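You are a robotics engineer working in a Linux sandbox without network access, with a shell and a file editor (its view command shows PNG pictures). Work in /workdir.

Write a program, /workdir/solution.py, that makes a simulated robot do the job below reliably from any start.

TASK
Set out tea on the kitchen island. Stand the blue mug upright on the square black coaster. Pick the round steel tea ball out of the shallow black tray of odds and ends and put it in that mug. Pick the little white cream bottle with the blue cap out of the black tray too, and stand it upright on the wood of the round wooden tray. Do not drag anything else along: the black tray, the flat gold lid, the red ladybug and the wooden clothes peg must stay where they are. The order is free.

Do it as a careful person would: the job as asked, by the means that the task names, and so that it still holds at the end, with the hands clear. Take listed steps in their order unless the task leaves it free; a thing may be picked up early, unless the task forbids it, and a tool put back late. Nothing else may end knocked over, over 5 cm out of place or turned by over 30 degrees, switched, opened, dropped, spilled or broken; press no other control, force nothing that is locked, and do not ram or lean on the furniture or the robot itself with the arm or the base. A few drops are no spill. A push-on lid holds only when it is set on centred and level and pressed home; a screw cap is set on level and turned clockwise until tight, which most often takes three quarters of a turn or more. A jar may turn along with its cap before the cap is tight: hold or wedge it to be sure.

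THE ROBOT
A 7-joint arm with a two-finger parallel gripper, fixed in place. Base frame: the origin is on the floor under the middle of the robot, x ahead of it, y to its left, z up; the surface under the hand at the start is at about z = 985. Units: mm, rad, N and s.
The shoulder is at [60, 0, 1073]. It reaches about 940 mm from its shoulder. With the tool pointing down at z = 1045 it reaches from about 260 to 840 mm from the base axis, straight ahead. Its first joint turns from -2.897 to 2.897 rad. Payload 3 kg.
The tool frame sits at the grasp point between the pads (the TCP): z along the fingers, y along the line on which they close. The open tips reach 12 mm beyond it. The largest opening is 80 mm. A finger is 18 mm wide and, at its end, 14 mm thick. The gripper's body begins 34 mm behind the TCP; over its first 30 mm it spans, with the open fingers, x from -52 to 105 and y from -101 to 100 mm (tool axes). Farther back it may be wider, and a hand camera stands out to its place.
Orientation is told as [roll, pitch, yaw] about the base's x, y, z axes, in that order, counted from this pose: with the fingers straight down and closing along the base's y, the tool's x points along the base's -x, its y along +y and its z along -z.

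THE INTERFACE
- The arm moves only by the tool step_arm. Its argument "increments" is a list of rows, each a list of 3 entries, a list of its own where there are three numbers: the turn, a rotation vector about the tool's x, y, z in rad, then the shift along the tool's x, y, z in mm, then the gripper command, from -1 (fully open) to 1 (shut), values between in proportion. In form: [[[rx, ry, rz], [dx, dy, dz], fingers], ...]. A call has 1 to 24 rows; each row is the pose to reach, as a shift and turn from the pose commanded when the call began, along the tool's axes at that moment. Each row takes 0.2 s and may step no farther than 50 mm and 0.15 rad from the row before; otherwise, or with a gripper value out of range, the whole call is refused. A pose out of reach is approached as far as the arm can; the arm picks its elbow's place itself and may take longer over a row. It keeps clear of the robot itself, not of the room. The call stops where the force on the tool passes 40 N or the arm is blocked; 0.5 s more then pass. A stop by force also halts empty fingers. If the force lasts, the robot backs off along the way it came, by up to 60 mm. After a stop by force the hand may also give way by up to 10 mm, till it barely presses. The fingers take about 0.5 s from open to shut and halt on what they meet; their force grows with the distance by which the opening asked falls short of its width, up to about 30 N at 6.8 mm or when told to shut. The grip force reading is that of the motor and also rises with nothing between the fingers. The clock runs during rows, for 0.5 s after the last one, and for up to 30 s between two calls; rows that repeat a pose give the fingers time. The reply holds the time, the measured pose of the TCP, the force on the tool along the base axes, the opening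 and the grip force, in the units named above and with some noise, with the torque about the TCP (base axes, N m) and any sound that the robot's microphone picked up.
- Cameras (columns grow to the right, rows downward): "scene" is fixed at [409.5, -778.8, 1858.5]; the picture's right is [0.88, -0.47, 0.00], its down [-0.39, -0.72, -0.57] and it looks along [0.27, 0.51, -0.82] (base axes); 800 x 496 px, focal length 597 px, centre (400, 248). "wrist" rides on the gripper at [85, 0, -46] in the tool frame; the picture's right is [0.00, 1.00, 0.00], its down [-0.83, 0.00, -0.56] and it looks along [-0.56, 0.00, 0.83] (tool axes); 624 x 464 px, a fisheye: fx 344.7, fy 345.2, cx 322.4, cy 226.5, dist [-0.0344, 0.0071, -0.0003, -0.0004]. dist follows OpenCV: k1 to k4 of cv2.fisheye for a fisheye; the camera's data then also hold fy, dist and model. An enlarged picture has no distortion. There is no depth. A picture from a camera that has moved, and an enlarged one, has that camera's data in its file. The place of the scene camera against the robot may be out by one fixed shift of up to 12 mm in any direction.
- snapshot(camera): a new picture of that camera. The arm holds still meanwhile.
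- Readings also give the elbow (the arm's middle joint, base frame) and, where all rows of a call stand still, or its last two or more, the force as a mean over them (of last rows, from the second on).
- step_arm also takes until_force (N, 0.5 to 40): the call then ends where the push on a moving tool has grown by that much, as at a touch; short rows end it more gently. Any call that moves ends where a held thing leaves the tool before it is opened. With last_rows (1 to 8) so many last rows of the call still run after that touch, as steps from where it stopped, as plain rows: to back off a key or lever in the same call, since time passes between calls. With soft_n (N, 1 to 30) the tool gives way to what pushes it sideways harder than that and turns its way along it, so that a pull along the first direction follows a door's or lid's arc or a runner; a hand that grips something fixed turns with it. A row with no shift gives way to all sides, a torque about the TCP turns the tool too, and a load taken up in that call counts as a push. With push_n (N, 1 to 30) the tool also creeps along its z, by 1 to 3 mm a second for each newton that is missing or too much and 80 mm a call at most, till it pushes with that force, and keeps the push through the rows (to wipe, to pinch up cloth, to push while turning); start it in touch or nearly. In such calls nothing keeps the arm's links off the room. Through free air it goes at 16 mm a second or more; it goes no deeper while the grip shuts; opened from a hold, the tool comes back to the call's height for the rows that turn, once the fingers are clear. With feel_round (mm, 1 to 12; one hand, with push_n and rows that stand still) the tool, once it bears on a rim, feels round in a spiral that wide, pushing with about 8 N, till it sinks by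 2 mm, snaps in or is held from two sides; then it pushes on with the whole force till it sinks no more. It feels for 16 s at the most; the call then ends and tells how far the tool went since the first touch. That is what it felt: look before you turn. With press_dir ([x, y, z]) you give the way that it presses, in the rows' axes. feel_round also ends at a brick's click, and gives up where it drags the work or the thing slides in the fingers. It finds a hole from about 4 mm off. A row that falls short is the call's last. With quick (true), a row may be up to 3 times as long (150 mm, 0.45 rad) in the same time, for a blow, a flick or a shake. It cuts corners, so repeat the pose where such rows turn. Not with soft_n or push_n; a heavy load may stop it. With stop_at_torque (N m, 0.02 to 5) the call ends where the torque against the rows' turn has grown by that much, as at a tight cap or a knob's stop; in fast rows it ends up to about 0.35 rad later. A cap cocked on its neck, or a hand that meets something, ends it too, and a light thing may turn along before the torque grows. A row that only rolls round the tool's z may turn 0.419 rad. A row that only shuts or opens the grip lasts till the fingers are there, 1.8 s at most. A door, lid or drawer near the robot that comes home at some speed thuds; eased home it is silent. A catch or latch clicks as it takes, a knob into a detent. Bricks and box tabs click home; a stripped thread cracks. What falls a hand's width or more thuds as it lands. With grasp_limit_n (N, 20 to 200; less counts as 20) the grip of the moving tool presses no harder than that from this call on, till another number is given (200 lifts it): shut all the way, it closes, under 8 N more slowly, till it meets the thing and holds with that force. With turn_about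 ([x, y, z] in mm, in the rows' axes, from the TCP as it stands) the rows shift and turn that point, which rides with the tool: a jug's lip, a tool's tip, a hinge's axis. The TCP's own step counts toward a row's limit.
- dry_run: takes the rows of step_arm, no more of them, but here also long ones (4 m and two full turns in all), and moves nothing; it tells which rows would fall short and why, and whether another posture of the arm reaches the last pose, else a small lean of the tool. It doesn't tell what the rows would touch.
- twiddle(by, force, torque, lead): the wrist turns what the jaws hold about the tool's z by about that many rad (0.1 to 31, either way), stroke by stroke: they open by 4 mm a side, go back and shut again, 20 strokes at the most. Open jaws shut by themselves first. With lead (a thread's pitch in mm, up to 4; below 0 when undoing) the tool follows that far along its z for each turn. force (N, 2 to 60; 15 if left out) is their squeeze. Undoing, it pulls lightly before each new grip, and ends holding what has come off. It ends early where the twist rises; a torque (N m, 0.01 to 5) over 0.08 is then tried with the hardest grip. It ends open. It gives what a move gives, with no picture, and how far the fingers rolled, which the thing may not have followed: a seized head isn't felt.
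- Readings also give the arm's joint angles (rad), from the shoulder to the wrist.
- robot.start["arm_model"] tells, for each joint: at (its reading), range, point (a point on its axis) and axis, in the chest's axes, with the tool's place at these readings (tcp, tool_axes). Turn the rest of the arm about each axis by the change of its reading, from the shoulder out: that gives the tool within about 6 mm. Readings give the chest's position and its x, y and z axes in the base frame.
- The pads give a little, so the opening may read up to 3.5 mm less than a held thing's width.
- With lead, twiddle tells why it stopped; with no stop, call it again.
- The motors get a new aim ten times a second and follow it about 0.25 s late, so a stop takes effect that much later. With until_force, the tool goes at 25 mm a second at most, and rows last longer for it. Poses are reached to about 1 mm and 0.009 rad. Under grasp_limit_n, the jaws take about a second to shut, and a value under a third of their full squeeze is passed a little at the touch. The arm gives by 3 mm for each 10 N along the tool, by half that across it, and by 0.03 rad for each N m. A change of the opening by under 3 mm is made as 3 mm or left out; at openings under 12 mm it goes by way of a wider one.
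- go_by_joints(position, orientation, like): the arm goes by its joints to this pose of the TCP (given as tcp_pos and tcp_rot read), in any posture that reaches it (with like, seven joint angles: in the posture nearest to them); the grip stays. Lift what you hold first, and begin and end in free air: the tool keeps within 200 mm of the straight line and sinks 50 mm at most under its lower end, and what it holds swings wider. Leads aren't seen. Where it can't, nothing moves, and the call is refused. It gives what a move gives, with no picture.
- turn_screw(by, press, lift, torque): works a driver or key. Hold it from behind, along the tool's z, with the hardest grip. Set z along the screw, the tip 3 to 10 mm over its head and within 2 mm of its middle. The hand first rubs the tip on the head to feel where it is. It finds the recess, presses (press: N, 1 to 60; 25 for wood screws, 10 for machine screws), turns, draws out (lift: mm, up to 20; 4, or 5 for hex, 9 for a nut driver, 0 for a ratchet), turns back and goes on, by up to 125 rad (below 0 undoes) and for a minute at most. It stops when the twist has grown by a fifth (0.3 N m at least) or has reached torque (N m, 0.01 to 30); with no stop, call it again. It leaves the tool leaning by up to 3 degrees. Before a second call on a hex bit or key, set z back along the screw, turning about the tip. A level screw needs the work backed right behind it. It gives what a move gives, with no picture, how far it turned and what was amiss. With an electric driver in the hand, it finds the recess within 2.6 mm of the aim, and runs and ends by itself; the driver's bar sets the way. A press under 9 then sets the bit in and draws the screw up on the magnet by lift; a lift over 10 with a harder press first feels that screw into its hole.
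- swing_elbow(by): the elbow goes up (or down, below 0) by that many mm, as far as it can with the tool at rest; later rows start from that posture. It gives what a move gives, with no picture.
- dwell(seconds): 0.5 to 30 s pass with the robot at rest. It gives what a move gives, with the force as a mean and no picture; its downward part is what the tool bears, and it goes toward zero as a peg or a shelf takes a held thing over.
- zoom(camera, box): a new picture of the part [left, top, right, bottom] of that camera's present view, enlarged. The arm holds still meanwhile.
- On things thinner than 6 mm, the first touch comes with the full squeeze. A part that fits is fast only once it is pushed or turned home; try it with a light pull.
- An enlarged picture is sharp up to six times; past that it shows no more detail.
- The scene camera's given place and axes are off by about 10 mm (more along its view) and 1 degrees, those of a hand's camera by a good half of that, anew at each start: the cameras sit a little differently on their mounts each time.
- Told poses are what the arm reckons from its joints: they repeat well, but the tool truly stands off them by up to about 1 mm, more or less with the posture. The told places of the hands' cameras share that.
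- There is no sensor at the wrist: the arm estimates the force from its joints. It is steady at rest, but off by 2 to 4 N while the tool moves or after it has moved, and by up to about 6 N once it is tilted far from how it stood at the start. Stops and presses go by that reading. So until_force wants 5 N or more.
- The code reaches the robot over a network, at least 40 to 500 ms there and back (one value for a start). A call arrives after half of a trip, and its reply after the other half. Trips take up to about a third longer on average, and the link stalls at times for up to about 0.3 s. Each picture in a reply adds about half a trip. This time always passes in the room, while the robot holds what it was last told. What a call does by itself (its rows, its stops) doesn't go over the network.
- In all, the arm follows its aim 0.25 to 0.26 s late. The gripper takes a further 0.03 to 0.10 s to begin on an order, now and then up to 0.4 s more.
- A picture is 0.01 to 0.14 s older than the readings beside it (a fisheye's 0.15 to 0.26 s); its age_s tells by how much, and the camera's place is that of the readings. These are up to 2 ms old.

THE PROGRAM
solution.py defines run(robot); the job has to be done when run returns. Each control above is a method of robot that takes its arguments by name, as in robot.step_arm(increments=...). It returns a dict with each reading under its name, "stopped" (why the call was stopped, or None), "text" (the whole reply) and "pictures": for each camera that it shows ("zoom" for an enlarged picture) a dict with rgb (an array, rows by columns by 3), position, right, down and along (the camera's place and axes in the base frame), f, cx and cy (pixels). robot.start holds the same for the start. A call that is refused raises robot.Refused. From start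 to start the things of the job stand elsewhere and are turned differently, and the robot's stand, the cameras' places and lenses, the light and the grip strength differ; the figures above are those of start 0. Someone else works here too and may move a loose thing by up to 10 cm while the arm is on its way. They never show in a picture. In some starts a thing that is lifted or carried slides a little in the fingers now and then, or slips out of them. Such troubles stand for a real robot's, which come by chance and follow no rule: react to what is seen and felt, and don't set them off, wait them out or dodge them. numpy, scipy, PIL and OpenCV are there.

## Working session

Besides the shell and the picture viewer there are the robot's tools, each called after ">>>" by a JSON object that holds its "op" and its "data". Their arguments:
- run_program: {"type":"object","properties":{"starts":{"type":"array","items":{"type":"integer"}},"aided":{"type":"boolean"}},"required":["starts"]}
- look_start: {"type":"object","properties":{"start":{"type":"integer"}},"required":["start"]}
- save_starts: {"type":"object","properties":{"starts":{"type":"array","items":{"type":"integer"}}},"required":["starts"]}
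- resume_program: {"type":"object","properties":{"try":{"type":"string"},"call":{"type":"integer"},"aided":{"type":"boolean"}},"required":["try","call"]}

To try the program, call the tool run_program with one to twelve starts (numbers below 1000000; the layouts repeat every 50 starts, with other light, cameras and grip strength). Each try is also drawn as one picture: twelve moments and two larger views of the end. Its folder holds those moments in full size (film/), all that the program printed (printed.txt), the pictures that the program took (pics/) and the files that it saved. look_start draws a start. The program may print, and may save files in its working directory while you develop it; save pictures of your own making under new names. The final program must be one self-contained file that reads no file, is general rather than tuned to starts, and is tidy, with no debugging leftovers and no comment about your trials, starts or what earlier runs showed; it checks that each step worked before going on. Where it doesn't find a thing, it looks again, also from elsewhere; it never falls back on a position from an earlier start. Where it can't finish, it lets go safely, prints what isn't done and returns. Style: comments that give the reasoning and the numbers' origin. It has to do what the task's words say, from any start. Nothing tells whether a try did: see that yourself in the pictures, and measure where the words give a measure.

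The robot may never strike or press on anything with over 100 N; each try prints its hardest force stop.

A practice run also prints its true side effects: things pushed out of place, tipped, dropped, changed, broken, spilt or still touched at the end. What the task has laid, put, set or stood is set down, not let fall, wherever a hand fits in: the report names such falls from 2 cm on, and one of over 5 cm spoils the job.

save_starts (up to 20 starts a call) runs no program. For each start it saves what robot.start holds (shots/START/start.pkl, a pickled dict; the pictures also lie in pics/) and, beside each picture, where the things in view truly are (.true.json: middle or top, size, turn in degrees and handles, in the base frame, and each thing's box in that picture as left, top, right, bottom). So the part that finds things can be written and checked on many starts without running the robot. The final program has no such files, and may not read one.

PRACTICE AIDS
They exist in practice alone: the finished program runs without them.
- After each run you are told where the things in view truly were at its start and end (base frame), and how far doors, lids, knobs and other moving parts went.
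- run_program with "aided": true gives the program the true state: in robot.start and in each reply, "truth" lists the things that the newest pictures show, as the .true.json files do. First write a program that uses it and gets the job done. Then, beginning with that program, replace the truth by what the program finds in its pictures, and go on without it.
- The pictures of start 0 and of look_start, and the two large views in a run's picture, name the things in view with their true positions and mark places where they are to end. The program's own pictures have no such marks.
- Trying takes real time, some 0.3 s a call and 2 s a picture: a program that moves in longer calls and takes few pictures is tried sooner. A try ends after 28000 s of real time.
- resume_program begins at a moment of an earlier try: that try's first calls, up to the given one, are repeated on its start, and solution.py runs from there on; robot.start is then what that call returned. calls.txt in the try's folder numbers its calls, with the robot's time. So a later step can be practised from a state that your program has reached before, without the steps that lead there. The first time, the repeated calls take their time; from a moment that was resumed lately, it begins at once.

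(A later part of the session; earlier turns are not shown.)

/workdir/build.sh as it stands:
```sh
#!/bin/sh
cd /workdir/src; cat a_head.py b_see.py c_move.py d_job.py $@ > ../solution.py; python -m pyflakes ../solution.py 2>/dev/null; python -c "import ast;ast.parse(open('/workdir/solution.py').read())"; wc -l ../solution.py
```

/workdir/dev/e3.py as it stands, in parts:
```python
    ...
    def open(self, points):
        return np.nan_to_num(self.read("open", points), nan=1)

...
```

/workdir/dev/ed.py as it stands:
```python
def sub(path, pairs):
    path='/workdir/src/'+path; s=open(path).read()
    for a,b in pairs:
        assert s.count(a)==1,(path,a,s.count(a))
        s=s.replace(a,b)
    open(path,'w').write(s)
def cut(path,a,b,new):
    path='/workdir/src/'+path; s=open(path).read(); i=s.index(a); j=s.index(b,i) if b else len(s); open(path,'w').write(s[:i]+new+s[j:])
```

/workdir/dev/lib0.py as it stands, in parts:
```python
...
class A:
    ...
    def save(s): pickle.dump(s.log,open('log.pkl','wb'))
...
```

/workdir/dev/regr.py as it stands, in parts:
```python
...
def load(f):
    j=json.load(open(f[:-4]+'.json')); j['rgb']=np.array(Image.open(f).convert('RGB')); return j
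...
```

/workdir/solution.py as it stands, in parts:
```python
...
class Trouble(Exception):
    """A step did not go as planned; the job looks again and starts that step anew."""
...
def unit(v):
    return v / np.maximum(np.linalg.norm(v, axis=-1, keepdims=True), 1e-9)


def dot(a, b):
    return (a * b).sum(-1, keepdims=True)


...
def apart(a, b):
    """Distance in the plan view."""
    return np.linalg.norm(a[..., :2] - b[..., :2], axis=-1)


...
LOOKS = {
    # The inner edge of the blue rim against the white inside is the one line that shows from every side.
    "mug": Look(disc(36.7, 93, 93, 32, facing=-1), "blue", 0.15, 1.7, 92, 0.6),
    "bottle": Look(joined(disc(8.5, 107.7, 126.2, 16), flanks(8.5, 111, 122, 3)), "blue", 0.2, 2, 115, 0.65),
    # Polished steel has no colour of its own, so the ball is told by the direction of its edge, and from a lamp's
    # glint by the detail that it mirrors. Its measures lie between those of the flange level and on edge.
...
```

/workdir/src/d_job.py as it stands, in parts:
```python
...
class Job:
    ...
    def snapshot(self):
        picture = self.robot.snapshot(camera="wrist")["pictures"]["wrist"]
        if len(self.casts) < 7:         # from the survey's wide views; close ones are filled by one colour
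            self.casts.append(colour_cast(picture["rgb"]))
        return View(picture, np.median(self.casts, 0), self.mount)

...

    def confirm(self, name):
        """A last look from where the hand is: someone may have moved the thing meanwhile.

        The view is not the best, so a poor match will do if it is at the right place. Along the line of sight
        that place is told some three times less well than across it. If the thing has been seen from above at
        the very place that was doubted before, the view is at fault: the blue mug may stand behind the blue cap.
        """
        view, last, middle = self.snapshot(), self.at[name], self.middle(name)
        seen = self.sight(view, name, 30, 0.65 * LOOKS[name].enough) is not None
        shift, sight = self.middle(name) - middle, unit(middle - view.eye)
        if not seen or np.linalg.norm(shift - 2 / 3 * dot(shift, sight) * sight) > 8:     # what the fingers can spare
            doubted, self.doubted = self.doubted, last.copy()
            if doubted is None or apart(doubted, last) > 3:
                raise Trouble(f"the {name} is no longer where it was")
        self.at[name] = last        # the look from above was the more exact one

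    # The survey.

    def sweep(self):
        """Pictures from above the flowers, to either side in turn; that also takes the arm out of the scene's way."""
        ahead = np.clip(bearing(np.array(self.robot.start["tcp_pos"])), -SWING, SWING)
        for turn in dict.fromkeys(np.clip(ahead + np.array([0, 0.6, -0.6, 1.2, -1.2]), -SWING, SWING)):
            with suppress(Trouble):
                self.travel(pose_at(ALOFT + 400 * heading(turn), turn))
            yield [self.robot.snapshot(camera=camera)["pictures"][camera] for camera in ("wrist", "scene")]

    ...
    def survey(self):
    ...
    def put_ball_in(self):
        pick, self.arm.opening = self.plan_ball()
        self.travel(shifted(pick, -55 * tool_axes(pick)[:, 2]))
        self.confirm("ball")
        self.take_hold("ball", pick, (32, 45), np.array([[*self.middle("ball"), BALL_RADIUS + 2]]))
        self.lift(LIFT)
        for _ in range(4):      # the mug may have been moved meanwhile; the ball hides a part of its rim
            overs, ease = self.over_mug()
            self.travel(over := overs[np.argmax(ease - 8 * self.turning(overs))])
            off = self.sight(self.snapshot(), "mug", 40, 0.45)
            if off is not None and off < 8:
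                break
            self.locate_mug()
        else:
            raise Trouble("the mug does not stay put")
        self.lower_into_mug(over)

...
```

>>> {"op": "run_program", "data": {"starts": [803,809,811,814,819,823,827,831,836,846]}}

```text
start 803: the program ran to its end; ended at 261 s after 114 calls; force stops 0; side effects: none; picture: runs/051_start803/film.png
truly, at the start (base frame, mm): mug middle [420.0, 663.0, 1031.0], turned -115.0 degrees; slate coaster middle [124.0, 720.0, 1020.0], turned 61.0 degrees; tea ball middle [230.0, 407.0, 1009.0], turned 45.0 degrees; miniature bottle middle [281.0, 472.0, 1051.0], turned 45.0 degrees; wooden turntable tray middle [39.0, 783.0, 1002.0], turned 41.0 degrees; canning lid middle [186.0, 363.0, 990.0], turned 45.0 degrees; ladybug magnet middle [238.0, 455.0, 998.0], turned 45.0 degrees; clothes peg middle [297.0, 417.0, 994.0], turned 45.0 degrees; black drip tray middle [230.0, 407.0, 997.0], turned 45.0 degrees
truly, at the end (base frame, mm): mug middle [114.0, 703.0, 1070.0], turned -118.0 degrees; slate coaster middle [123.0, 720.0, 1020.0], turned 61.0 degrees; miniature bottle middle [0.0, 684.0, 1078.0], turned 45.0 degrees; wooden turntable tray middle [39.0, 783.0, 1002.0], turned 41.0 degrees; canning lid middle [186.0, 363.0, 990.0], turned 45.0 degrees; ladybug magnet middle [238.0, 455.0, 998.0], turned 45.0 degrees; clothes peg middle [297.0, 417.0, 994.0], turned 45.0 degrees; black drip tray middle [230.0, 407.0, 997.0], turned 45.0 degrees
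Trouble: the mug has slid in the fingers
Tea is set out.

start 809: the program ran to its end; ended at 406 s after 165 calls; force stops 0; side effects: none; picture: runs/051_start809/film.png
truly, at the start (base frame, mm): mug middle [741.0, 580.0, 1031.0], turned -11.0 degrees; slate coaster middle [237.0, 554.0, 1020.0], turned -48.0 degrees; tea ball middle [419.0, 288.0, 1009.0], turned 45.0 degrees; miniature bottle middle [471.0, 354.0, 1051.0], turned 45.0 degrees; wooden turntable tray middle [229.0, 664.0, 1002.0], turned 41.0 degrees; canning lid middle [375.0, 244.0, 990.0], turned 45.0 degrees; ladybug magnet middle [428.0, 336.0, 998.0], turned 45.0 degrees; clothes peg middle [486.0, 298.0, 994.0], turned 45.0 degrees; black drip tray middle [419.0, 288.0, 997.0], turned 45.0 degrees; dried flower bunch middle [285.0, 706.0, 1182.0], turned 41.0 degrees; jar candle middle [180.0, 675.0, 1063.0], turned 41.0 degrees; orange vase middle [285.0, 706.0, 1107.0], turned 41.0 degrees
truly, at the end (base frame, mm): mug middle [255.0, 552.0, 1070.0], turned -11.0 degrees; slate coaster middle [237.0, 554.0, 1020.0], turned -48.0 degrees; tea ball middle [243.0, 557.0, 1047.0], turned -35.0 degrees; miniature bottle middle [110.0, 615.0, 1078.0], turned 45.0 degrees; wooden turntable tray middle [229.0, 664.0, 1002.0], turned 41.0 degrees; canning lid middle [375.0, 244.0, 990.0], turned 45.0 degrees; ladybug magnet middle [428.0, 336.0, 998.0], turned 45.0 degrees; clothes peg middle [486.0, 298.0, 994.0], turned 45.0 degrees; black drip tray middle [419.0, 288.0, 997.0], turned 45.0 degrees; dried flower bunch middle [285.0, 706.0, 1182.0], turned 41.0 degrees
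truly, parts that move: right island drawer slides from 0 (shut) to 360 (open) mm: 0 at the start, 0 to 0 on the way, 0 at the end; left island drawer slides from 0 (shut) to 360 (open) mm: 0 at the start, 0 to 0 on the way, 0 at the end
Trouble: the mug does not stay put
Trouble: the mug is no longer where it was
Tea is set out.

start 811: the program ran to its end; ended at 234 s after 101 calls; force stops 0; side effects: none; picture: runs/051_start811/film.png
truly, at the start (base frame, mm): mug middle [774.0, -54.0, 1031.0], turned -33.0 degrees; slate coaster middle [596.0, 462.0, 1020.0], turned 16.0 degrees; tea ball middle [450.0, 166.0, 1009.0], turned 0.0 degrees; miniature bottle middle [533.0, 176.0, 1051.0], turned 0.0 degrees; wooden turntable tray middle [581.0, 567.0, 1002.0], turned -4.0 degrees; canning lid middle [388.0, 166.0, 990.0], turned 0.0 degrees; ladybug magnet middle [490.0, 194.0, 998.0], turned 0.0 degrees; clothes peg middle [505.0, 126.0, 994.0], turned 0.0 degrees; black drip tray middle [450.0, 166.0, 997.0], turned 0.0 degrees
truly, at the end (base frame, mm): mug middle [616.0, 462.0, 1070.0], turned -5.0 degrees; slate coaster middle [596.0, 463.0, 1020.0], turned 16.0 degrees; tea ball middle [595.0, 463.0, 1050.0], turned 28.0 degrees; miniature bottle middle [483.0, 528.0, 1078.0], turned 0.0 degrees; wooden turntable tray middle [581.0, 567.0, 1002.0], turned -4.0 degrees; canning lid middle [388.0, 166.0, 990.0], turned 0.0 degrees; ladybug magnet middle [490.0, 194.0, 998.0], turned 0.0 degrees; clothes peg middle [505.0, 126.0, 994.0], turned 0.0 degrees; black drip tray middle [450.0, 166.0, 997.0], turned 0.0 degrees; dried flower bunch middle [651.0, 557.0, 1182.0], turned -4.0 degrees
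Tea is set out.

start 814: the program ran to its end; ended at 231 s after 103 calls; force stops 0; side effects: none; picture: runs/051_start814/film.png
truly, at the start (base frame, mm): mug middle [503.0, 131.0, 1031.0], turned 122.0 degrees; slate coaster middle [519.0, 525.0, 1020.0], turned -29.0 degrees; tea ball middle [206.0, 419.0, 1009.0], turned -45.0 degrees; miniature bottle middle [272.0, 367.0, 1051.0], turned -45.0 degrees; wooden turntable tray middle [583.0, 609.0, 1002.0], turned -49.0 degrees; canning lid middle [163.0, 462.0, 990.0], turned -45.0 degrees; ladybug magnet middle [255.0, 410.0, 998.0], turned -45.0 degrees; clothes peg middle [217.0, 351.0, 994.0], turned -45.0 degrees; black drip tray middle [206.0, 419.0, 997.0], turned -45.0 degrees; dried flower bunch middle [625.0, 553.0, 1182.0], turned -49.0 degrees; orange vase middle [625.0, 553.0, 1107.0], turned -49.0 degrees
truly, at the end (base frame, mm): mug middle [509.0, 543.0, 1070.0], turned 122.0 degrees; slate coaster middle [519.0, 525.0, 1020.0], turned -29.0 degrees; tea ball middle [506.0, 533.0, 1052.0], turned -47.0 degrees; miniature bottle middle [492.0, 649.0, 1078.0], turned -45.0 degrees; wooden turntable tray middle [583.0, 609.0, 1002.0], turned -49.0 degrees; canning lid middle [163.0, 462.0, 990.0], turned -45.0 degrees; ladybug magnet middle [255.0, 410.0, 998.0], turned -45.0 degrees; clothes peg middle [217.0, 351.0, 994.0], turned -45.0 degrees; black drip tray middle [206.0, 419.0, 997.0], turned -45.0 degrees; dried flower bunch middle [625.0, 553.0, 1182.0], turned -49.0 degrees
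Tea is set out.

start 819: the program ran to its end; ended at 256 s after 104 calls; force stops 0; side effects: none; picture: runs/051_start819/film.png
truly, at the start (base frame, mm): mug middle [884.0, -335.0, 1031.0], turned -125.0 degrees; slate coaster middle [646.0, 33.0, 1020.0], turned 16.0 degrees; tea ball middle [500.0, -263.0, 1009.0], turned 0.0 degrees; miniature bottle middle [583.0, -253.0, 1051.0], turned 0.0 degrees; wooden turntable tray middle [631.0, 138.0, 1002.0], turned -4.0 degrees; canning lid middle [438.0, -263.0, 990.0], turned 0.0 degrees; ladybug magnet middle [540.0, -235.0, 998.0], turned 0.0 degrees; clothes peg middle [555.0, -303.0, 994.0], turned 0.0 degrees; black drip tray middle [500.0, -263.0, 997.0], turned 0.0 degrees
truly, at the end (base frame, mm): mug middle [643.0, 15.0, 1070.0], turned -97.0 degrees; slate coaster middle [646.0, 33.0, 1020.0], turned 16.0 degrees; tea ball middle [654.0, 41.0, 1048.0], turned 38.0 degrees; miniature bottle middle [511.0, 177.0, 1078.0], turned 0.0 degrees; wooden turntable tray middle [632.0, 138.0, 1002.0], turned -4.0 degrees; canning lid middle [438.0, -263.0, 990.0], turned 0.0 degrees; ladybug magnet middle [540.0, -235.0, 998.0], turned 0.0 degrees; clothes peg middle [555.0, -303.0, 994.0], turned 0.0 degrees; black drip tray middle [500.0, -263.0, 997.0], turned 0.0 degrees; dried flower bunch middle [701.0, 128.0, 1182.0], turned -4.0 degrees; jar candle middle [604.0, 180.0, 1063.0], turned -4.0 degrees; orange vase middle [701.0, 128.0, 1107.0], turned -4.0 degrees
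Tea is set out.

start 823: the program ran to its end; ended at 249 s after 106 calls; force stops 0; side effects: none; picture: runs/051_start823/film.png
truly, at the start (base frame, mm): mug middle [930.0, 91.0, 1031.0], turned 134.0 degrees; slate coaster middle [696.0, 416.0, 1020.0], turned 16.0 degrees; tea ball middle [550.0, 120.0, 1009.0], turned 0.0 degrees; miniature bottle middle [633.0, 130.0, 1051.0], turned 0.0 degrees; wooden turntable tray middle [681.0, 521.0, 1002.0], turned -4.0 degrees; canning lid middle [488.0, 120.0, 990.0], turned 0.0 degrees; ladybug magnet middle [590.0, 148.0, 998.0], turned 0.0 degrees; clothes peg middle [605.0, 80.0, 994.0], turned 0.0 degrees; black drip tray middle [550.0, 120.0, 997.0], turned 0.0 degrees
truly, at the end (base frame, mm): mug middle [684.0, 429.0, 1070.0], turned 134.0 degrees; slate coaster middle [696.0, 417.0, 1020.0], turned 16.0 degrees; miniature bottle middle [571.0, 492.0, 1078.0], turned 0.0 degrees; wooden turntable tray middle [681.0, 521.0, 1002.0], turned -4.0 degrees; canning lid middle [488.0, 120.0, 990.0], turned 0.0 degrees; ladybug magnet middle [590.0, 148.0, 998.0], turned 0.0 degrees; clothes peg middle [605.0, 80.0, 994.0], turned 0.0 degrees; black drip tray middle [550.0, 120.0, 997.0], turned 0.0 degrees
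Tea is set out.

start 827: the program ran to its end; ended at 237 s after 102 calls; force stops 0; side effects: none; picture: runs/051_start827/film.png
truly, at the start (base frame, mm): mug middle [543.0, 603.0, 1031.0], turned -102.0 degrees; slate coaster middle [253.0, 661.0, 1020.0], turned 61.0 degrees; tea ball middle [359.0, 348.0, 1009.0], turned 45.0 degrees; miniature bottle middle [411.0, 414.0, 1051.0], turned 45.0 degrees; wooden turntable tray middle [169.0, 724.0, 1002.0], turned 41.0 degrees; canning lid middle [315.0, 304.0, 990.0], turned 45.0 degrees; ladybug magnet middle [368.0, 396.0, 998.0], turned 45.0 degrees; clothes peg middle [426.0, 359.0, 994.0], turned 45.0 degrees; black drip tray middle [359.0, 348.0, 997.0], turned 45.0 degrees; jar candle middle [120.0, 735.0, 1063.0], turned 41.0 degrees; dried flower bunch middle [225.0, 766.0, 1182.0], turned 41.0 degrees; orange vase middle [225.0, 766.0, 1107.0], turned 41.0 degrees; woven place mat middle [190.0, 716.0, 986.0], turned 41.0 degrees
truly, at the end (base frame, mm): mug middle [252.0, 642.0, 1070.0], turned -92.0 degrees; slate coaster middle [253.0, 661.0, 1020.0], turned 61.0 degrees; tea ball middle [257.0, 649.0, 1048.0], turned 61.0 degrees; miniature bottle middle [118.0, 623.0, 1078.0], turned 45.0 degrees; wooden turntable tray middle [169.0, 724.0, 1002.0], turned 41.0 degrees; canning lid middle [315.0, 304.0, 990.0], turned 45.0 degrees; ladybug magnet middle [368.0, 396.0, 998.0], turned 45.0 degrees; clothes peg middle [426.0, 359.0, 994.0], turned 45.0 degrees; black drip tray middle [359.0, 348.0, 997.0], turned 45.0 degrees; dried flower bunch middle [225.0, 766.0, 1182.0], turned 41.0 degrees
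Tea is set out.

start 831: the program ran to its end; ended at 248 s after 98 calls; force stops 0; side effects: none; picture: runs/051_start831/film.png
truly, at the start (base frame, mm): mug middle [659.0, 261.0, 1031.0], turned -115.0 degrees; slate coaster middle [319.0, 594.0, 1020.0], turned 61.0 degrees; tea ball middle [426.0, 281.0, 1009.0], turned 45.0 degrees; miniature bottle middle [477.0, 347.0, 1051.0], turned 45.0 degrees; wooden turntable tray middle [235.0, 658.0, 1002.0], turned 41.0 degrees; canning lid middle [382.0, 238.0, 990.0], turned 45.0 degrees; ladybug magnet middle [434.0, 330.0, 998.0], turned 45.0 degrees; clothes peg middle [493.0, 292.0, 994.0], turned 45.0 degrees; black drip tray middle [426.0, 281.0, 997.0], turned 45.0 degrees
truly, at the end (base frame, mm): mug middle [311.0, 576.0, 1070.0], turned -114.0 degrees; slate coaster middle [319.0, 594.0, 1020.0], turned 61.0 degrees; tea ball middle [318.0, 595.0, 1050.0], turned 44.0 degrees; miniature bottle middle [196.0, 557.0, 1078.0], turned 45.0 degrees; wooden turntable tray middle [235.0, 658.0, 1002.0], turned 41.0 degrees; canning lid middle [382.0, 238.0, 990.0], turned 45.0 degrees; ladybug magnet middle [434.0, 330.0, 998.0], turned 45.0 degrees; clothes peg middle [493.0, 292.0, 994.0], turned 45.0 degrees; black drip tray middle [426.0, 281.0, 997.0], turned 45.0 degrees; dried flower bunch middle [291.0, 700.0, 1182.0], turned 41.0 degrees
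Tea is set out.

start 836: the program ran to its end; ended at 246 s after 105 calls; force stops 0; side effects: none; picture: runs/051_start836/film.png
truly, at the start (base frame, mm): mug middle [568.0, 297.0, 1031.0], turned 176.0 degrees; slate coaster middle [237.0, 628.0, 1020.0], turned 61.0 degrees; tea ball middle [344.0, 315.0, 1009.0], turned 45.0 degrees; miniature bottle middle [395.0, 381.0, 1051.0], turned 45.0 degrees; wooden turntable tray middle [153.0, 692.0, 1002.0], turned 41.0 degrees; canning lid middle [300.0, 272.0, 990.0], turned 45.0 degrees; ladybug magnet middle [352.0, 363.0, 998.0], turned 45.0 degrees; clothes peg middle [411.0, 326.0, 994.0], turned 45.0 degrees; black drip tray middle [344.0, 315.0, 997.0], turned 45.0 degrees; dried flower bunch middle [209.0, 734.0, 1182.0], turned 41.0 degrees; orange vase middle [209.0, 734.0, 1107.0], turned 41.0 degrees; jar candle middle [104.0, 702.0, 1063.0], turned 41.0 degrees
truly, at the end (base frame, mm): mug middle [220.0, 631.0, 1070.0], turned 176.0 degrees; slate coaster middle [237.0, 628.0, 1020.0], turned 61.0 degrees; tea ball middle [236.0, 637.0, 1050.0], turned 29.0 degrees; miniature bottle middle [103.0, 591.0, 1078.0], turned 45.0 degrees; wooden turntable tray middle [153.0, 692.0, 1002.0], turned 41.0 degrees; canning lid middle [300.0, 272.0, 990.0], turned 45.0 degrees; ladybug magnet middle [352.0, 363.0, 998.0], turned 45.0 degrees; clothes peg middle [411.0, 326.0, 994.0], turned 45.0 degrees; black drip tray middle [344.0, 315.0, 997.0], turned 45.0 degrees; dried flower bunch middle [209.0, 734.0, 1182.0], turned 41.0 degrees
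Tea is set out.

start 846: the program ran to its end; ended at 242 s after 110 calls; force stops 0; side effects: none; picture: runs/051_start846/film.png
truly, at the start (base frame, mm): mug middle [109.0, 478.0, 1031.0], turned 48.0 degrees; slate coaster middle [550.0, 230.0, 1020.0], turned -119.0 degrees; tea ball middle [444.0, 543.0, 1009.0], turned -135.0 degrees; miniature bottle middle [392.0, 477.0, 1051.0], turned -135.0 degrees; wooden turntable tray middle [634.0, 167.0, 1002.0], turned -139.0 degrees; canning lid middle [488.0, 587.0, 990.0], turned -135.0 degrees; ladybug magnet middle [435.0, 495.0, 998.0], turned -135.0 degrees; clothes peg middle [377.0, 533.0, 994.0], turned -135.0 degrees; black drip tray middle [444.0, 543.0, 997.0], turned -135.0 degrees; dried flower bunch middle [578.0, 125.0, 1182.0], turned -139.0 degrees; orange vase middle [578.0, 125.0, 1107.0], turned -139.0 degrees
truly, at the end (base frame, mm): mug middle [567.0, 221.0, 1070.0], turned -29.0 degrees; slate coaster middle [550.0, 230.0, 1020.0], turned -119.0 degrees; tea ball middle [551.0, 243.0, 1051.0], turned 178.0 degrees; miniature bottle middle [683.0, 270.0, 1078.0], turned 175.0 degrees; wooden turntable tray middle [634.0, 167.0, 1002.0], turned -139.0 degrees; canning lid middle [488.0, 587.0, 990.0], turned -135.0 degrees; ladybug magnet middle [435.0, 495.0, 998.0], turned -135.0 degrees; clothes peg middle [377.0, 533.0, 994.0], turned -135.0 degrees; black drip tray middle [444.0, 543.0, 997.0], turned -135.0 degrees; dried flower bunch middle [578.0, 125.0, 1182.0], turned -139.0 degrees; orange vase middle [578.0, 125.0, 1107.0], turned -139.0 degrees
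Tea is set out.
```

```bash
cd /workdir && python3 - <<'EOF'
from PIL import Image, ImageDraw
import glob, json
sel=[]
for s in (803,823):
    sel+=[(s,f) for f in sorted(glob.glob(f'runs/051_start{s}/pics/*_wrist.png'))[-4:]]
f9=sorted(glob.glob('runs/051_start809/pics/*_wrist.png'))
for i,f in enumerate(f9[14:36],14):
    j=json.load(open(f[:-4]+'.json')); print(i,f[-13:-10],[round(x) for x in j['position']],end='; ')
sel+=[(809,f) for f in f9[17:25]]
W=Image.new('RGB',(4*312,4*232))
for k,(s,f) in enumerate(sel):
    im=Image.open(f).convert('RGB').resize((312,232)); ImageDraw.Draw(im).text((5,5),f'{s} {f[-13:-10]}',fill=(255,255,0)); W.paste(im,((k%4)*312,(k//4)*232))
W.save('dev/check051.png')
EOF
```

```text
14 058 [415, 285, 1219]; 15 062 [354, 234, 1119]; 16 068 [646, 520, 1105]; 17 072 [717, 581, 1290]; 18 076 [673, 497, 1105]; 19 080 [717, 580, 1290]; 20 084 [673, 496, 1104]; 21 088 [719, 579, 1289]; 22 092 [673, 497, 1104]; 23 096 [718, 578, 1290]; 24 110 [718, 580, 1289]; 25 112 [413, 287, 1221]; 26 115 [352, 236, 1118]; 27 121 [645, 520, 1105]; 28 131 [717, 580, 1288]; 29 133 [232, 549, 1235]; 30 136 [716, 580, 1290]; 31 139 [646, 496, 1109]; 32 143 [243, 549, 1236]; 33 146 [717, 579, 1290]; 34 150 [645, 496, 1109]; 35 153 [656, 502, 1053]; 
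```

View /workdir/dev/check051.png

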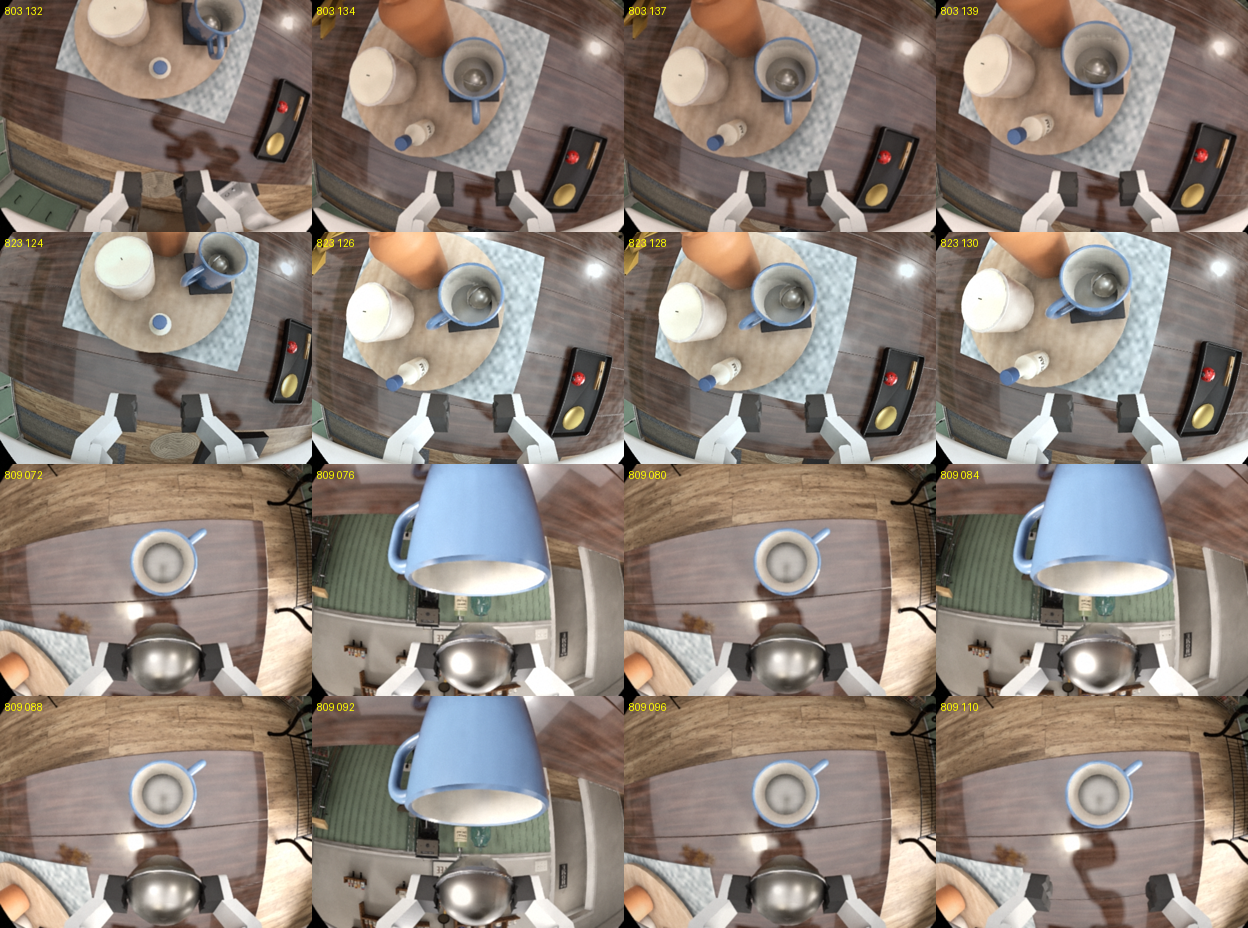

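```bash
cd /workdir/dev && python3 - <<'EOF'
from ed import *
cut('d_job.py','    def confirm(self, name):','    # The survey.\n','''    def is_still_there(self, name):
        """A last look from where the hand is: someone may have moved the thing meanwhile.

        The view is not the best, so a poor match will do if it is within the 8 mm that the fingers can spare.
        Along the line of sight the place is told some three times less well than across it. If the thing has been
        seen from above at the very place that was doubted before, the view is at fault: the blue mug may stand
        behind the blue cap, or glare may hide its rim.
        """
        view, last, middle = self.snapshot(), self.at[name], self.middle(name)
        seen = self.sight(view, name, 30, 0.65 * LOOKS[name].enough) is not None
        shift, sight = self.middle(name) - middle, unit(middle - view.eye)
        in_place = seen and np.linalg.norm(shift - 2 / 3 * dot(shift, sight) * sight) < 8
        if in_place or (self.doubted is not None and apart(self.doubted, last) < 3):
            self.at[name], self.doubted = last, None        # the look from above was the more exact one
            return True
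        self.doubted = last.copy()
        return False

    def confirm(self, name):
        if not self.is_still_there(name):
            raise Trouble(f"the {name} is no longer where it was")

''')
sub('d_job.py',[
('''        for _ in range(4):      # the mug may have been moved meanwhile; the ball hides a part of its rim
''','''        for _ in range(4):
'''),
('''            off = self.sight(self.snapshot(), "mug", 40, 0.45)
            if off is not None and off < 8:
                break
''','''            if self.is_still_there("mug"):
                break
'''),
])
EOF
cd /workdir && ./build.sh && awk 'length>120' solution.py && cp solution.py dev/solution_v11.py
```

```text
1382 ../solution.py
```

>>> {"op": "run_program", "data": {"starts": [809], "aided": true}}

```text
start 809: the program ran to its end; ended at 273 s after 125 calls; force stops 0; side effects: none; picture: runs/052_start809/film.png
truly, at the start (base frame, mm): mug middle [741.0, 580.0, 1031.0], turned -11.0 degrees; slate coaster middle [237.0, 554.0, 1020.0], turned -48.0 degrees; tea ball middle [419.0, 288.0, 1009.0], turned 45.0 degrees; miniature bottle middle [471.0, 354.0, 1051.0], turned 45.0 degrees; wooden turntable tray middle [229.0, 664.0, 1002.0], turned 41.0 degrees; canning lid middle [375.0, 244.0, 990.0], turned 45.0 degrees; ladybug magnet middle [428.0, 336.0, 998.0], turned 45.0 degrees; clothes peg middle [486.0, 298.0, 994.0], turned 45.0 degrees; black drip tray middle [419.0, 288.0, 997.0], turned 45.0 degrees; dried flower bunch middle [285.0, 706.0, 1182.0], turned 41.0 degrees; jar candle middle [180.0, 675.0, 1063.0], turned 41.0 degrees; orange vase middle [285.0, 706.0, 1107.0], turned 41.0 degrees
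truly, at the end (base frame, mm): mug middle [256.0, 551.0, 1070.0], turned -13.0 degrees; slate coaster middle [237.0, 554.0, 1020.0], turned -48.0 degrees; tea ball middle [242.0, 552.0, 1047.0], turned -53.0 degrees; miniature bottle middle [110.0, 614.0, 1078.0], turned 45.0 degrees; wooden turntable tray middle [229.0, 664.0, 1002.0], turned 41.0 degrees; canning lid middle [375.0, 244.0, 990.0], turned 45.0 degrees; ladybug magnet middle [428.0, 336.0, 998.0], turned 45.0 degrees; clothes peg middle [486.0, 298.0, 994.0], turned 45.0 degrees; black drip tray middle [419.0, 288.0, 997.0], turned 45.0 degrees; dried flower bunch middle [285.0, 706.0, 1182.0], turned 41.0 degrees
truly, parts that move: right island drawer slides from 0 (shut) to 360 (open) mm: 0 at the start, 0 to 0 on the way, 0 at the end; left island drawer slides from 0 (shut) to 360 (open) mm: 0 at the start, 0 to 0 on the way, 0 at the end
Tea is set out.
```

>>> {"op": "run_program", "data": {"starts": [859,850,856,865,870,874,878,883,890,895]}}

```text
start 859: the program ran to its end; ended at 345 s after 143 calls; force stops 0; side effects: none; picture: runs/053_start859/film.png
truly, at the start (base frame, mm): mug middle [741.0, 580.0, 1031.0], turned -11.0 degrees; slate coaster middle [237.0, 554.0, 1020.0], turned -48.0 degrees; tea ball middle [419.0, 288.0, 1009.0], turned 45.0 degrees; miniature bottle middle [471.0, 354.0, 1051.0], turned 45.0 degrees; wooden turntable tray middle [229.0, 664.0, 1002.0], turned 41.0 degrees; canning lid middle [375.0, 244.0, 990.0], turned 45.0 degrees; ladybug magnet middle [428.0, 336.0, 998.0], turned 45.0 degrees; clothes peg middle [486.0, 298.0, 994.0], turned 45.0 degrees; black drip tray middle [419.0, 288.0, 997.0], turned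 45.0 degrees
truly, at the end (base frame, mm): mug middle [254.0, 550.0, 1070.0], turned -11.0 degrees; slate coaster middle [237.0, 554.0, 1020.0], turned -48.0 degrees; tea ball middle [223.0, 552.0, 1048.0], turned -162.0 degrees; miniature bottle middle [109.0, 615.0, 1078.0], turned 48.0 degrees; wooden turntable tray middle [229.0, 664.0, 1002.0], turned 41.0 degrees; canning lid middle [376.0, 234.0, 990.0], turned 38.0 degrees; ladybug magnet middle [428.0, 336.0, 998.0], turned 45.0 degrees; clothes peg middle [486.0, 299.0, 994.0], turned 45.0 degrees; black drip tray middle [419.0, 288.0, 997.0], turned 45.0 degrees; dried flower bunch middle [285.0, 706.0, 1182.0], turned 41.0 degrees
Trouble: the arm was stopped: stopped in row 5: the held thing left the tool; the commanded pose is now the measured one
Trouble: the arm was stopped: stopped in row 7: the held thing left the tool; the commanded pose is now the measured one
Trouble: the arm was stopped: stopped in row 6: the held thing left the tool; the commanded pose is now the measured one
Tea is set out.

start 850: the program ran to its end; ended at 261 s after 122 calls; force stops 0; side effects: none; picture: runs/053_start850/film.png
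truly, at the start (base frame, mm): mug middle [651.0, -605.0, 1031.0], turned -11.0 degrees; slate coaster middle [771.0, -309.0, 1020.0], turned -29.0 degrees; tea ball middle [458.0, -415.0, 1009.0], turned -45.0 degrees; miniature bottle middle [523.0, -466.0, 1051.0], turned -45.0 degrees; wooden turntable tray middle [834.0, -224.0, 1002.0], turned -49.0 degrees; canning lid middle [414.0, -371.0, 990.0], turned -45.0 degrees; ladybug magnet middle [506.0, -423.0, 998.0], turned -45.0 degrees; clothes peg middle [468.0, -482.0, 994.0], turned -45.0 degrees; black drip tray middle [458.0, -415.0, 997.0], turned -45.0 degrees
truly, at the end (base frame, mm): mug middle [781.0, -292.0, 1070.0], turned 59.0 degrees; slate coaster middle [771.0, -308.0, 1020.0], turned -29.0 degrees; tea ball middle [775.0, -308.0, 1047.0], turned -18.0 degrees; miniature bottle middle [732.0, -174.0, 1078.0], turned -45.0 degrees; wooden turntable tray middle [834.0, -224.0, 1002.0], turned -49.0 degrees; canning lid middle [414.0, -371.0, 990.0], turned -45.0 degrees; ladybug magnet middle [506.0, -423.0, 998.0], turned -45.0 degrees; clothes peg middle [466.0, -491.0, 994.0], turned -33.0 degrees; black drip tray middle [458.0, -415.0, 997.0], turned -45.0 degrees
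Trouble: the ball is no longer where it was
Trouble: the arm was stopped: stopped in row 1: the held thing left the tool; the commanded pose is now the measured one
Tea is set out.

start 856: the program ran to its end; ended at 275 s after 110 calls; force stops 0; side effects: none; picture: runs/053_start856/film.png
truly, at the start (base frame, mm): mug middle [564.0, 371.0, 1031.0], turned 31.0 degrees; slate coaster middle [142.0, 604.0, 1020.0], turned 61.0 degrees; tea ball middle [248.0, 291.0, 1009.0], turned 45.0 degrees; miniature bottle middle [300.0, 356.0, 1051.0], turned 45.0 degrees; wooden turntable tray middle [58.0, 667.0, 1002.0], turned 41.0 degrees; canning lid middle [204.0, 247.0, 990.0], turned 45.0 degrees; ladybug magnet middle [257.0, 339.0, 998.0], turned 45.0 degrees; clothes peg middle [315.0, 301.0, 994.0], turned 45.0 degrees; black drip tray middle [248.0, 291.0, 997.0], turned 45.0 degrees
truly, at the end (base frame, mm): mug middle [155.0, 621.0, 1070.0], turned 51.0 degrees; slate coaster middle [142.0, 603.0, 1020.0], turned 61.0 degrees; tea ball middle [150.0, 604.0, 1050.0], turned 75.0 degrees; miniature bottle middle [9.0, 565.0, 1078.0], turned 45.0 degrees; wooden turntable tray middle [58.0, 667.0, 1002.0], turned 41.0 degrees; canning lid middle [204.0, 247.0, 990.0], turned 45.0 degrees; ladybug magnet middle [257.0, 339.0, 998.0], turned 45.0 degrees; clothes peg middle [315.0, 301.0, 994.0], turned 45.0 degrees; black drip tray middle [248.0, 291.0, 997.0], turned 45.0 degrees; dried flower bunch middle [114.0, 709.0, 1182.0], turned 41.0 degrees
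Trouble: the ball is no longer where it was
Tea is set out.

start 865: the program ran to its end; ended at 378 s after 147 calls; force stops 0; side effects: none; picture: runs/053_start865/film.png
truly, at the start (base frame, mm): mug middle [416.0, 563.0, 1031.0], turned -147.0 degrees; slate coaster middle [209.0, 705.0, 1020.0], turned 61.0 degrees; tea ball middle [315.0, 392.0, 1009.0], turned 45.0 degrees; miniature bottle middle [367.0, 457.0, 1051.0], turned 45.0 degrees; wooden turntable tray middle [125.0, 768.0, 1002.0], turned 41.0 degrees; canning lid middle [272.0, 348.0, 990.0], turned 45.0 degrees; ladybug magnet middle [324.0, 440.0, 998.0], turned 45.0 degrees; clothes peg middle [383.0, 402.0, 994.0], turned 45.0 degrees; black drip tray middle [315.0, 392.0, 997.0], turned 45.0 degrees
truly, at the end (base frame, mm): mug middle [193.0, 697.0, 1070.0], turned -149.0 degrees; slate coaster middle [209.0, 705.0, 1020.0], turned 61.0 degrees; tea ball middle [206.0, 703.0, 1047.0], turned -83.0 degrees; miniature bottle middle [75.0, 669.0, 1078.0], turned 45.0 degrees; wooden turntable tray middle [125.0, 768.0, 1002.0], turned 41.0 degrees; canning lid middle [271.0, 347.0, 990.0], turned 45.0 degrees; ladybug magnet middle [324.0, 439.0, 998.0], turned 45.0 degrees; clothes peg middle [382.0, 402.0, 994.0], turned 45.0 degrees; black drip tray middle [315.0, 391.0, 997.0], turned 45.0 degrees
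truly, parts that move: right island drawer slides from 0 (shut) to 360 (open) mm: 0 at the start, 0 to 0 on the way, 0 at the end; left island drawer slides from 0 (shut) to 360 (open) mm: 0 at the start, 0 to 0 on the way, 0 at the end
Surveying again: not to be seen: coaster, wood
Trouble: the arm was stopped: stopped in row 6: the held thing left the tool; the commanded pose is now the measured one
Tea is set out.

start 870: the program ran to its end; ended at 204 s after 97 calls; force stops 0; side effects: none; picture: runs/053_start870/film.png
truly, at the start (base frame, mm): mug middle [585.0, 575.0, 1031.0], turned 144.0 degrees; slate coaster middle [300.0, 762.0, 1020.0], turned 61.0 degrees; tea ball middle [407.0, 449.0, 1009.0], turned 45.0 degrees; miniature bottle middle [458.0, 515.0, 1051.0], turned 45.0 degrees; wooden turntable tray middle [216.0, 825.0, 1002.0], turned 41.0 degrees; canning lid middle [363.0, 405.0, 990.0], turned 45.0 degrees; ladybug magnet middle [415.0, 497.0, 998.0], turned 45.0 degrees; clothes peg middle [474.0, 460.0, 994.0], turned 45.0 degrees; black drip tray middle [407.0, 449.0, 997.0], turned 45.0 degrees; jar candle middle [167.0, 836.0, 1063.0], turned 41.0 degrees
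truly, at the end (base frame, mm): mug middle [285.0, 772.0, 1070.0], turned 145.0 degrees; slate coaster middle [300.0, 762.0, 1020.0], turned 61.0 degrees; tea ball middle [301.0, 762.0, 1050.0], turned 32.0 degrees; miniature bottle middle [167.0, 736.0, 1078.0], turned 45.0 degrees; wooden turntable tray middle [216.0, 825.0, 1002.0], turned 41.0 degrees; canning lid middle [363.0, 405.0, 990.0], turned 45.0 degrees; ladybug magnet middle [415.0, 497.0, 998.0], turned 45.0 degrees; clothes peg middle [474.0, 460.0, 994.0], turned 45.0 degrees; black drip tray middle [407.0, 449.0, 997.0], turned 45.0 degrees
Tea is set out.

start 874: the program ran to its end; ended at 246 s after 103 calls; force stops 0; side effects: none; picture: runs/053_start874/film.png
truly, at the start (base frame, mm): mug middle [685.0, 424.0, 1031.0], turned 96.0 degrees; slate coaster middle [220.0, 611.0, 1020.0], turned 61.0 degrees; tea ball middle [326.0, 298.0, 1009.0], turned 45.0 degrees; miniature bottle middle [378.0, 363.0, 1051.0], turned 45.0 degrees; wooden turntable tray middle [136.0, 674.0, 1002.0], turned 41.0 degrees; canning lid middle [282.0, 254.0, 990.0], turned 45.0 degrees; ladybug magnet middle [335.0, 346.0, 998.0], turned 45.0 degrees; clothes peg middle [393.0, 308.0, 994.0], turned 45.0 degrees; black drip tray middle [326.0, 298.0, 997.0], turned 45.0 degrees; dried flower bunch middle [192.0, 716.0, 1182.0], turned 41.0 degrees
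truly, at the end (base frame, mm): mug middle [203.0, 621.0, 1070.0], turned 147.0 degrees; slate coaster middle [220.0, 611.0, 1020.0], turned 61.0 degrees; tea ball middle [219.0, 605.0, 1050.0], turned 102.0 degrees; miniature bottle middle [85.0, 573.0, 1078.0], turned 45.0 degrees; wooden turntable tray middle [136.0, 674.0, 1002.0], turned 41.0 degrees; canning lid middle [282.0, 254.0, 990.0], turned 45.0 degrees; ladybug magnet middle [335.0, 346.0, 998.0], turned 45.0 degrees; clothes peg middle [393.0, 308.0, 994.0], turned 45.0 degrees; black drip tray middle [326.0, 298.0, 997.0], turned 45.0 degrees; dried flower bunch middle [192.0, 716.0, 1182.0], turned 41.0 degrees
Tea is set out.

start 878: the program ran to its end; ended at 268 s after 123 calls; force stops 0; side effects: none; picture: runs/053_start878/film.png
truly, at the start (base frame, mm): mug middle [227.0, 316.0, 1031.0], turned -48.0 degrees; slate coaster middle [707.0, 218.0, 1020.0], turned -119.0 degrees; tea ball middle [601.0, 530.0, 1009.0], turned -135.0 degrees; miniature bottle middle [549.0, 465.0, 1051.0], turned -135.0 degrees; wooden turntable tray middle [791.0, 154.0, 1002.0], turned -139.0 degrees; canning lid middle [645.0, 574.0, 990.0], turned -135.0 degrees; ladybug magnet middle [592.0, 482.0, 998.0], turned -135.0 degrees; clothes peg middle [534.0, 520.0, 994.0], turned -135.0 degrees; black drip tray middle [601.0, 530.0, 997.0], turned -135.0 degrees
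truly, at the end (base frame, mm): mug middle [698.0, 199.0, 1070.0], turned -118.0 degrees; slate coaster middle [707.0, 217.0, 1020.0], turned -119.0 degrees; tea ball middle [707.0, 216.0, 1050.0], turned 154.0 degrees; miniature bottle middle [822.0, 274.0, 1078.0], turned -175.0 degrees; wooden turntable tray middle [791.0, 154.0, 1002.0], turned -139.0 degrees; canning lid middle [645.0, 574.0, 990.0], turned -135.0 degrees; ladybug magnet middle [592.0, 482.0, 998.0], turned -135.0 degrees; clothes peg middle [534.0, 520.0, 994.0], turned -135.0 degrees; black drip tray middle [601.0, 530.0, 997.0], turned -135.0 degrees; dried flower bunch middle [735.0, 112.0, 1182.0], turned -139.0 degrees
Tea is set out.

start 883: the program ran to its end; ended at 279 s after 130 calls; force stops 0; side effects: none; picture: runs/053_start883/film.png
truly, at the start (base frame, mm): mug middle [574.0, 619.0, 1031.0], turned 29.0 degrees; slate coaster middle [291.0, 623.0, 1020.0], turned 61.0 degrees; tea ball middle [397.0, 310.0, 1009.0], turned 45.0 degrees; miniature bottle middle [449.0, 375.0, 1051.0], turned 45.0 degrees; wooden turntable tray middle [207.0, 686.0, 1002.0], turned 41.0 degrees; canning lid middle [354.0, 266.0, 990.0], turned 45.0 degrees; ladybug magnet middle [406.0, 358.0, 998.0], turned 45.0 degrees; clothes peg middle [465.0, 320.0, 994.0], turned 45.0 degrees; black drip tray middle [397.0, 310.0, 997.0], turned 45.0 degrees; dried flower bunch middle [263.0, 728.0, 1182.0], turned 41.0 degrees; orange vase middle [263.0, 728.0, 1107.0], turned 41.0 degrees; jar candle middle [158.0, 696.0, 1063.0], turned 41.0 degrees
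truly, at the end (base frame, mm): mug middle [305.0, 639.0, 1070.0], turned 49.0 degrees; slate coaster middle [291.0, 623.0, 1020.0], turned 61.0 degrees; miniature bottle middle [167.0, 585.0, 1078.0], turned 48.0 degrees; wooden turntable tray middle [207.0, 686.0, 1002.0], turned 41.0 degrees; canning lid middle [354.0, 266.0, 990.0], turned 45.0 degrees; ladybug magnet middle [406.0, 358.0, 998.0], turned 45.0 degrees; clothes peg middle [465.0, 320.0, 994.0], turned 45.0 degrees; black drip tray middle [397.0, 310.0, 997.0], turned 45.0 degrees; dried flower bunch middle [263.0, 728.0, 1182.0], turned 41.0 degrees
Trouble: the bottle has slid in the fingers
Trouble: the mug has slid in the fingers
Tea is set out.

start 890: the program ran to its end; ended at 286 s after 119 calls; force stops 0; side effects: none; picture: runs/053_start890/film.png
truly, at the start (base frame, mm): mug middle [790.0, 510.0, 1031.0], turned 57.0 degrees; slate coaster middle [332.0, 652.0, 1020.0], turned 61.0 degrees; tea ball middle [438.0, 339.0, 1009.0], turned 45.0 degrees; miniature bottle middle [489.0, 404.0, 1051.0], turned 45.0 degrees; wooden turntable tray middle [247.0, 715.0, 1002.0], turned 41.0 degrees; canning lid middle [394.0, 295.0, 990.0], turned 45.0 degrees; ladybug magnet middle [446.0, 387.0, 998.0], turned 45.0 degrees; clothes peg middle [505.0, 349.0, 994.0], turned 45.0 degrees; black drip tray middle [438.0, 339.0, 997.0], turned 45.0 degrees
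truly, at the end (base frame, mm): mug middle [317.0, 663.0, 1070.0], turned 144.0 degrees; slate coaster middle [331.0, 652.0, 1020.0], turned 61.0 degrees; tea ball middle [344.0, 652.0, 1048.0], turned 97.0 degrees; miniature bottle middle [196.0, 613.0, 1078.0], turned 48.0 degrees; wooden turntable tray middle [247.0, 715.0, 1002.0], turned 41.0 degrees; canning lid middle [394.0, 295.0, 990.0], turned 45.0 degrees; ladybug magnet middle [446.0, 387.0, 998.0], turned 45.0 degrees; clothes peg middle [505.0, 349.0, 994.0], turned 45.0 degrees; black drip tray middle [438.0, 339.0, 997.0], turned 45.0 degrees; dried flower bunch middle [304.0, 757.0, 1182.0], turned 41.0 degrees
Trouble: the bottle has slid in the fingers
Tea is set out.

start 895: the program ran to its end; ended at 321 s after 115 calls; force stops 0; side effects: none; picture: runs/053_start895/film.png
truly, at the start (base frame, mm): mug middle [221.0, 294.0, 1031.0], turned 122.0 degrees; slate coaster middle [565.0, 360.0, 1020.0], turned -119.0 degrees; tea ball middle [459.0, 672.0, 1009.0], turned -135.0 degrees; miniature bottle middle [407.0, 607.0, 1051.0], turned -135.0 degrees; wooden turntable tray middle [649.0, 296.0, 1002.0], turned -139.0 degrees; canning lid middle [503.0, 716.0, 990.0], turned -135.0 degrees; ladybug magnet middle [450.0, 624.0, 998.0], turned -135.0 degrees; clothes peg middle [392.0, 662.0, 994.0], turned -135.0 degrees; black drip tray middle [459.0, 672.0, 997.0], turned -135.0 degrees; dried flower bunch middle [593.0, 254.0, 1182.0], turned -139.0 degrees; orange vase middle [593.0, 254.0, 1107.0], turned -139.0 degrees; jar candle middle [698.0, 286.0, 1063.0], turned -139.0 degrees; woven place mat middle [629.0, 305.0, 986.0], turned -139.0 degrees
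truly, at the end (base frame, mm): mug middle [552.0, 374.0, 1070.0], turned 132.0 degrees; slate coaster middle [565.0, 359.0, 1020.0], turned -119.0 degrees; tea ball middle [569.0, 362.0, 1048.0], turned -43.0 degrees; miniature bottle middle [701.0, 186.0, 1078.0], turned -135.0 degrees; wooden turntable tray middle [649.0, 296.0, 1002.0], turned -139.0 degrees; canning lid middle [503.0, 716.0, 990.0], turned -135.0 degrees; ladybug magnet middle [450.0, 624.0, 998.0], turned -135.0 degrees; clothes peg middle [392.0, 662.0, 994.0], turned -135.0 degrees; black drip tray middle [459.0, 672.0, 997.0], turned -135.0 degrees; dried flower bunch middle [593.0, 254.0, 1182.0], turned -139.0 degrees; orange vase middle [593.0, 254.0, 1107.0], turned -139.0 degrees
truly, parts that move: right island drawer slides from 0 (shut) to 360 (open) mm: 0 at the start, 0 to 0 on the way, 0 at the end; left island drawer slides from 0 (shut) to 360 (open) mm: 0 at the start, 0 to 0 on the way, 0 at the end
Tea is set out.
```

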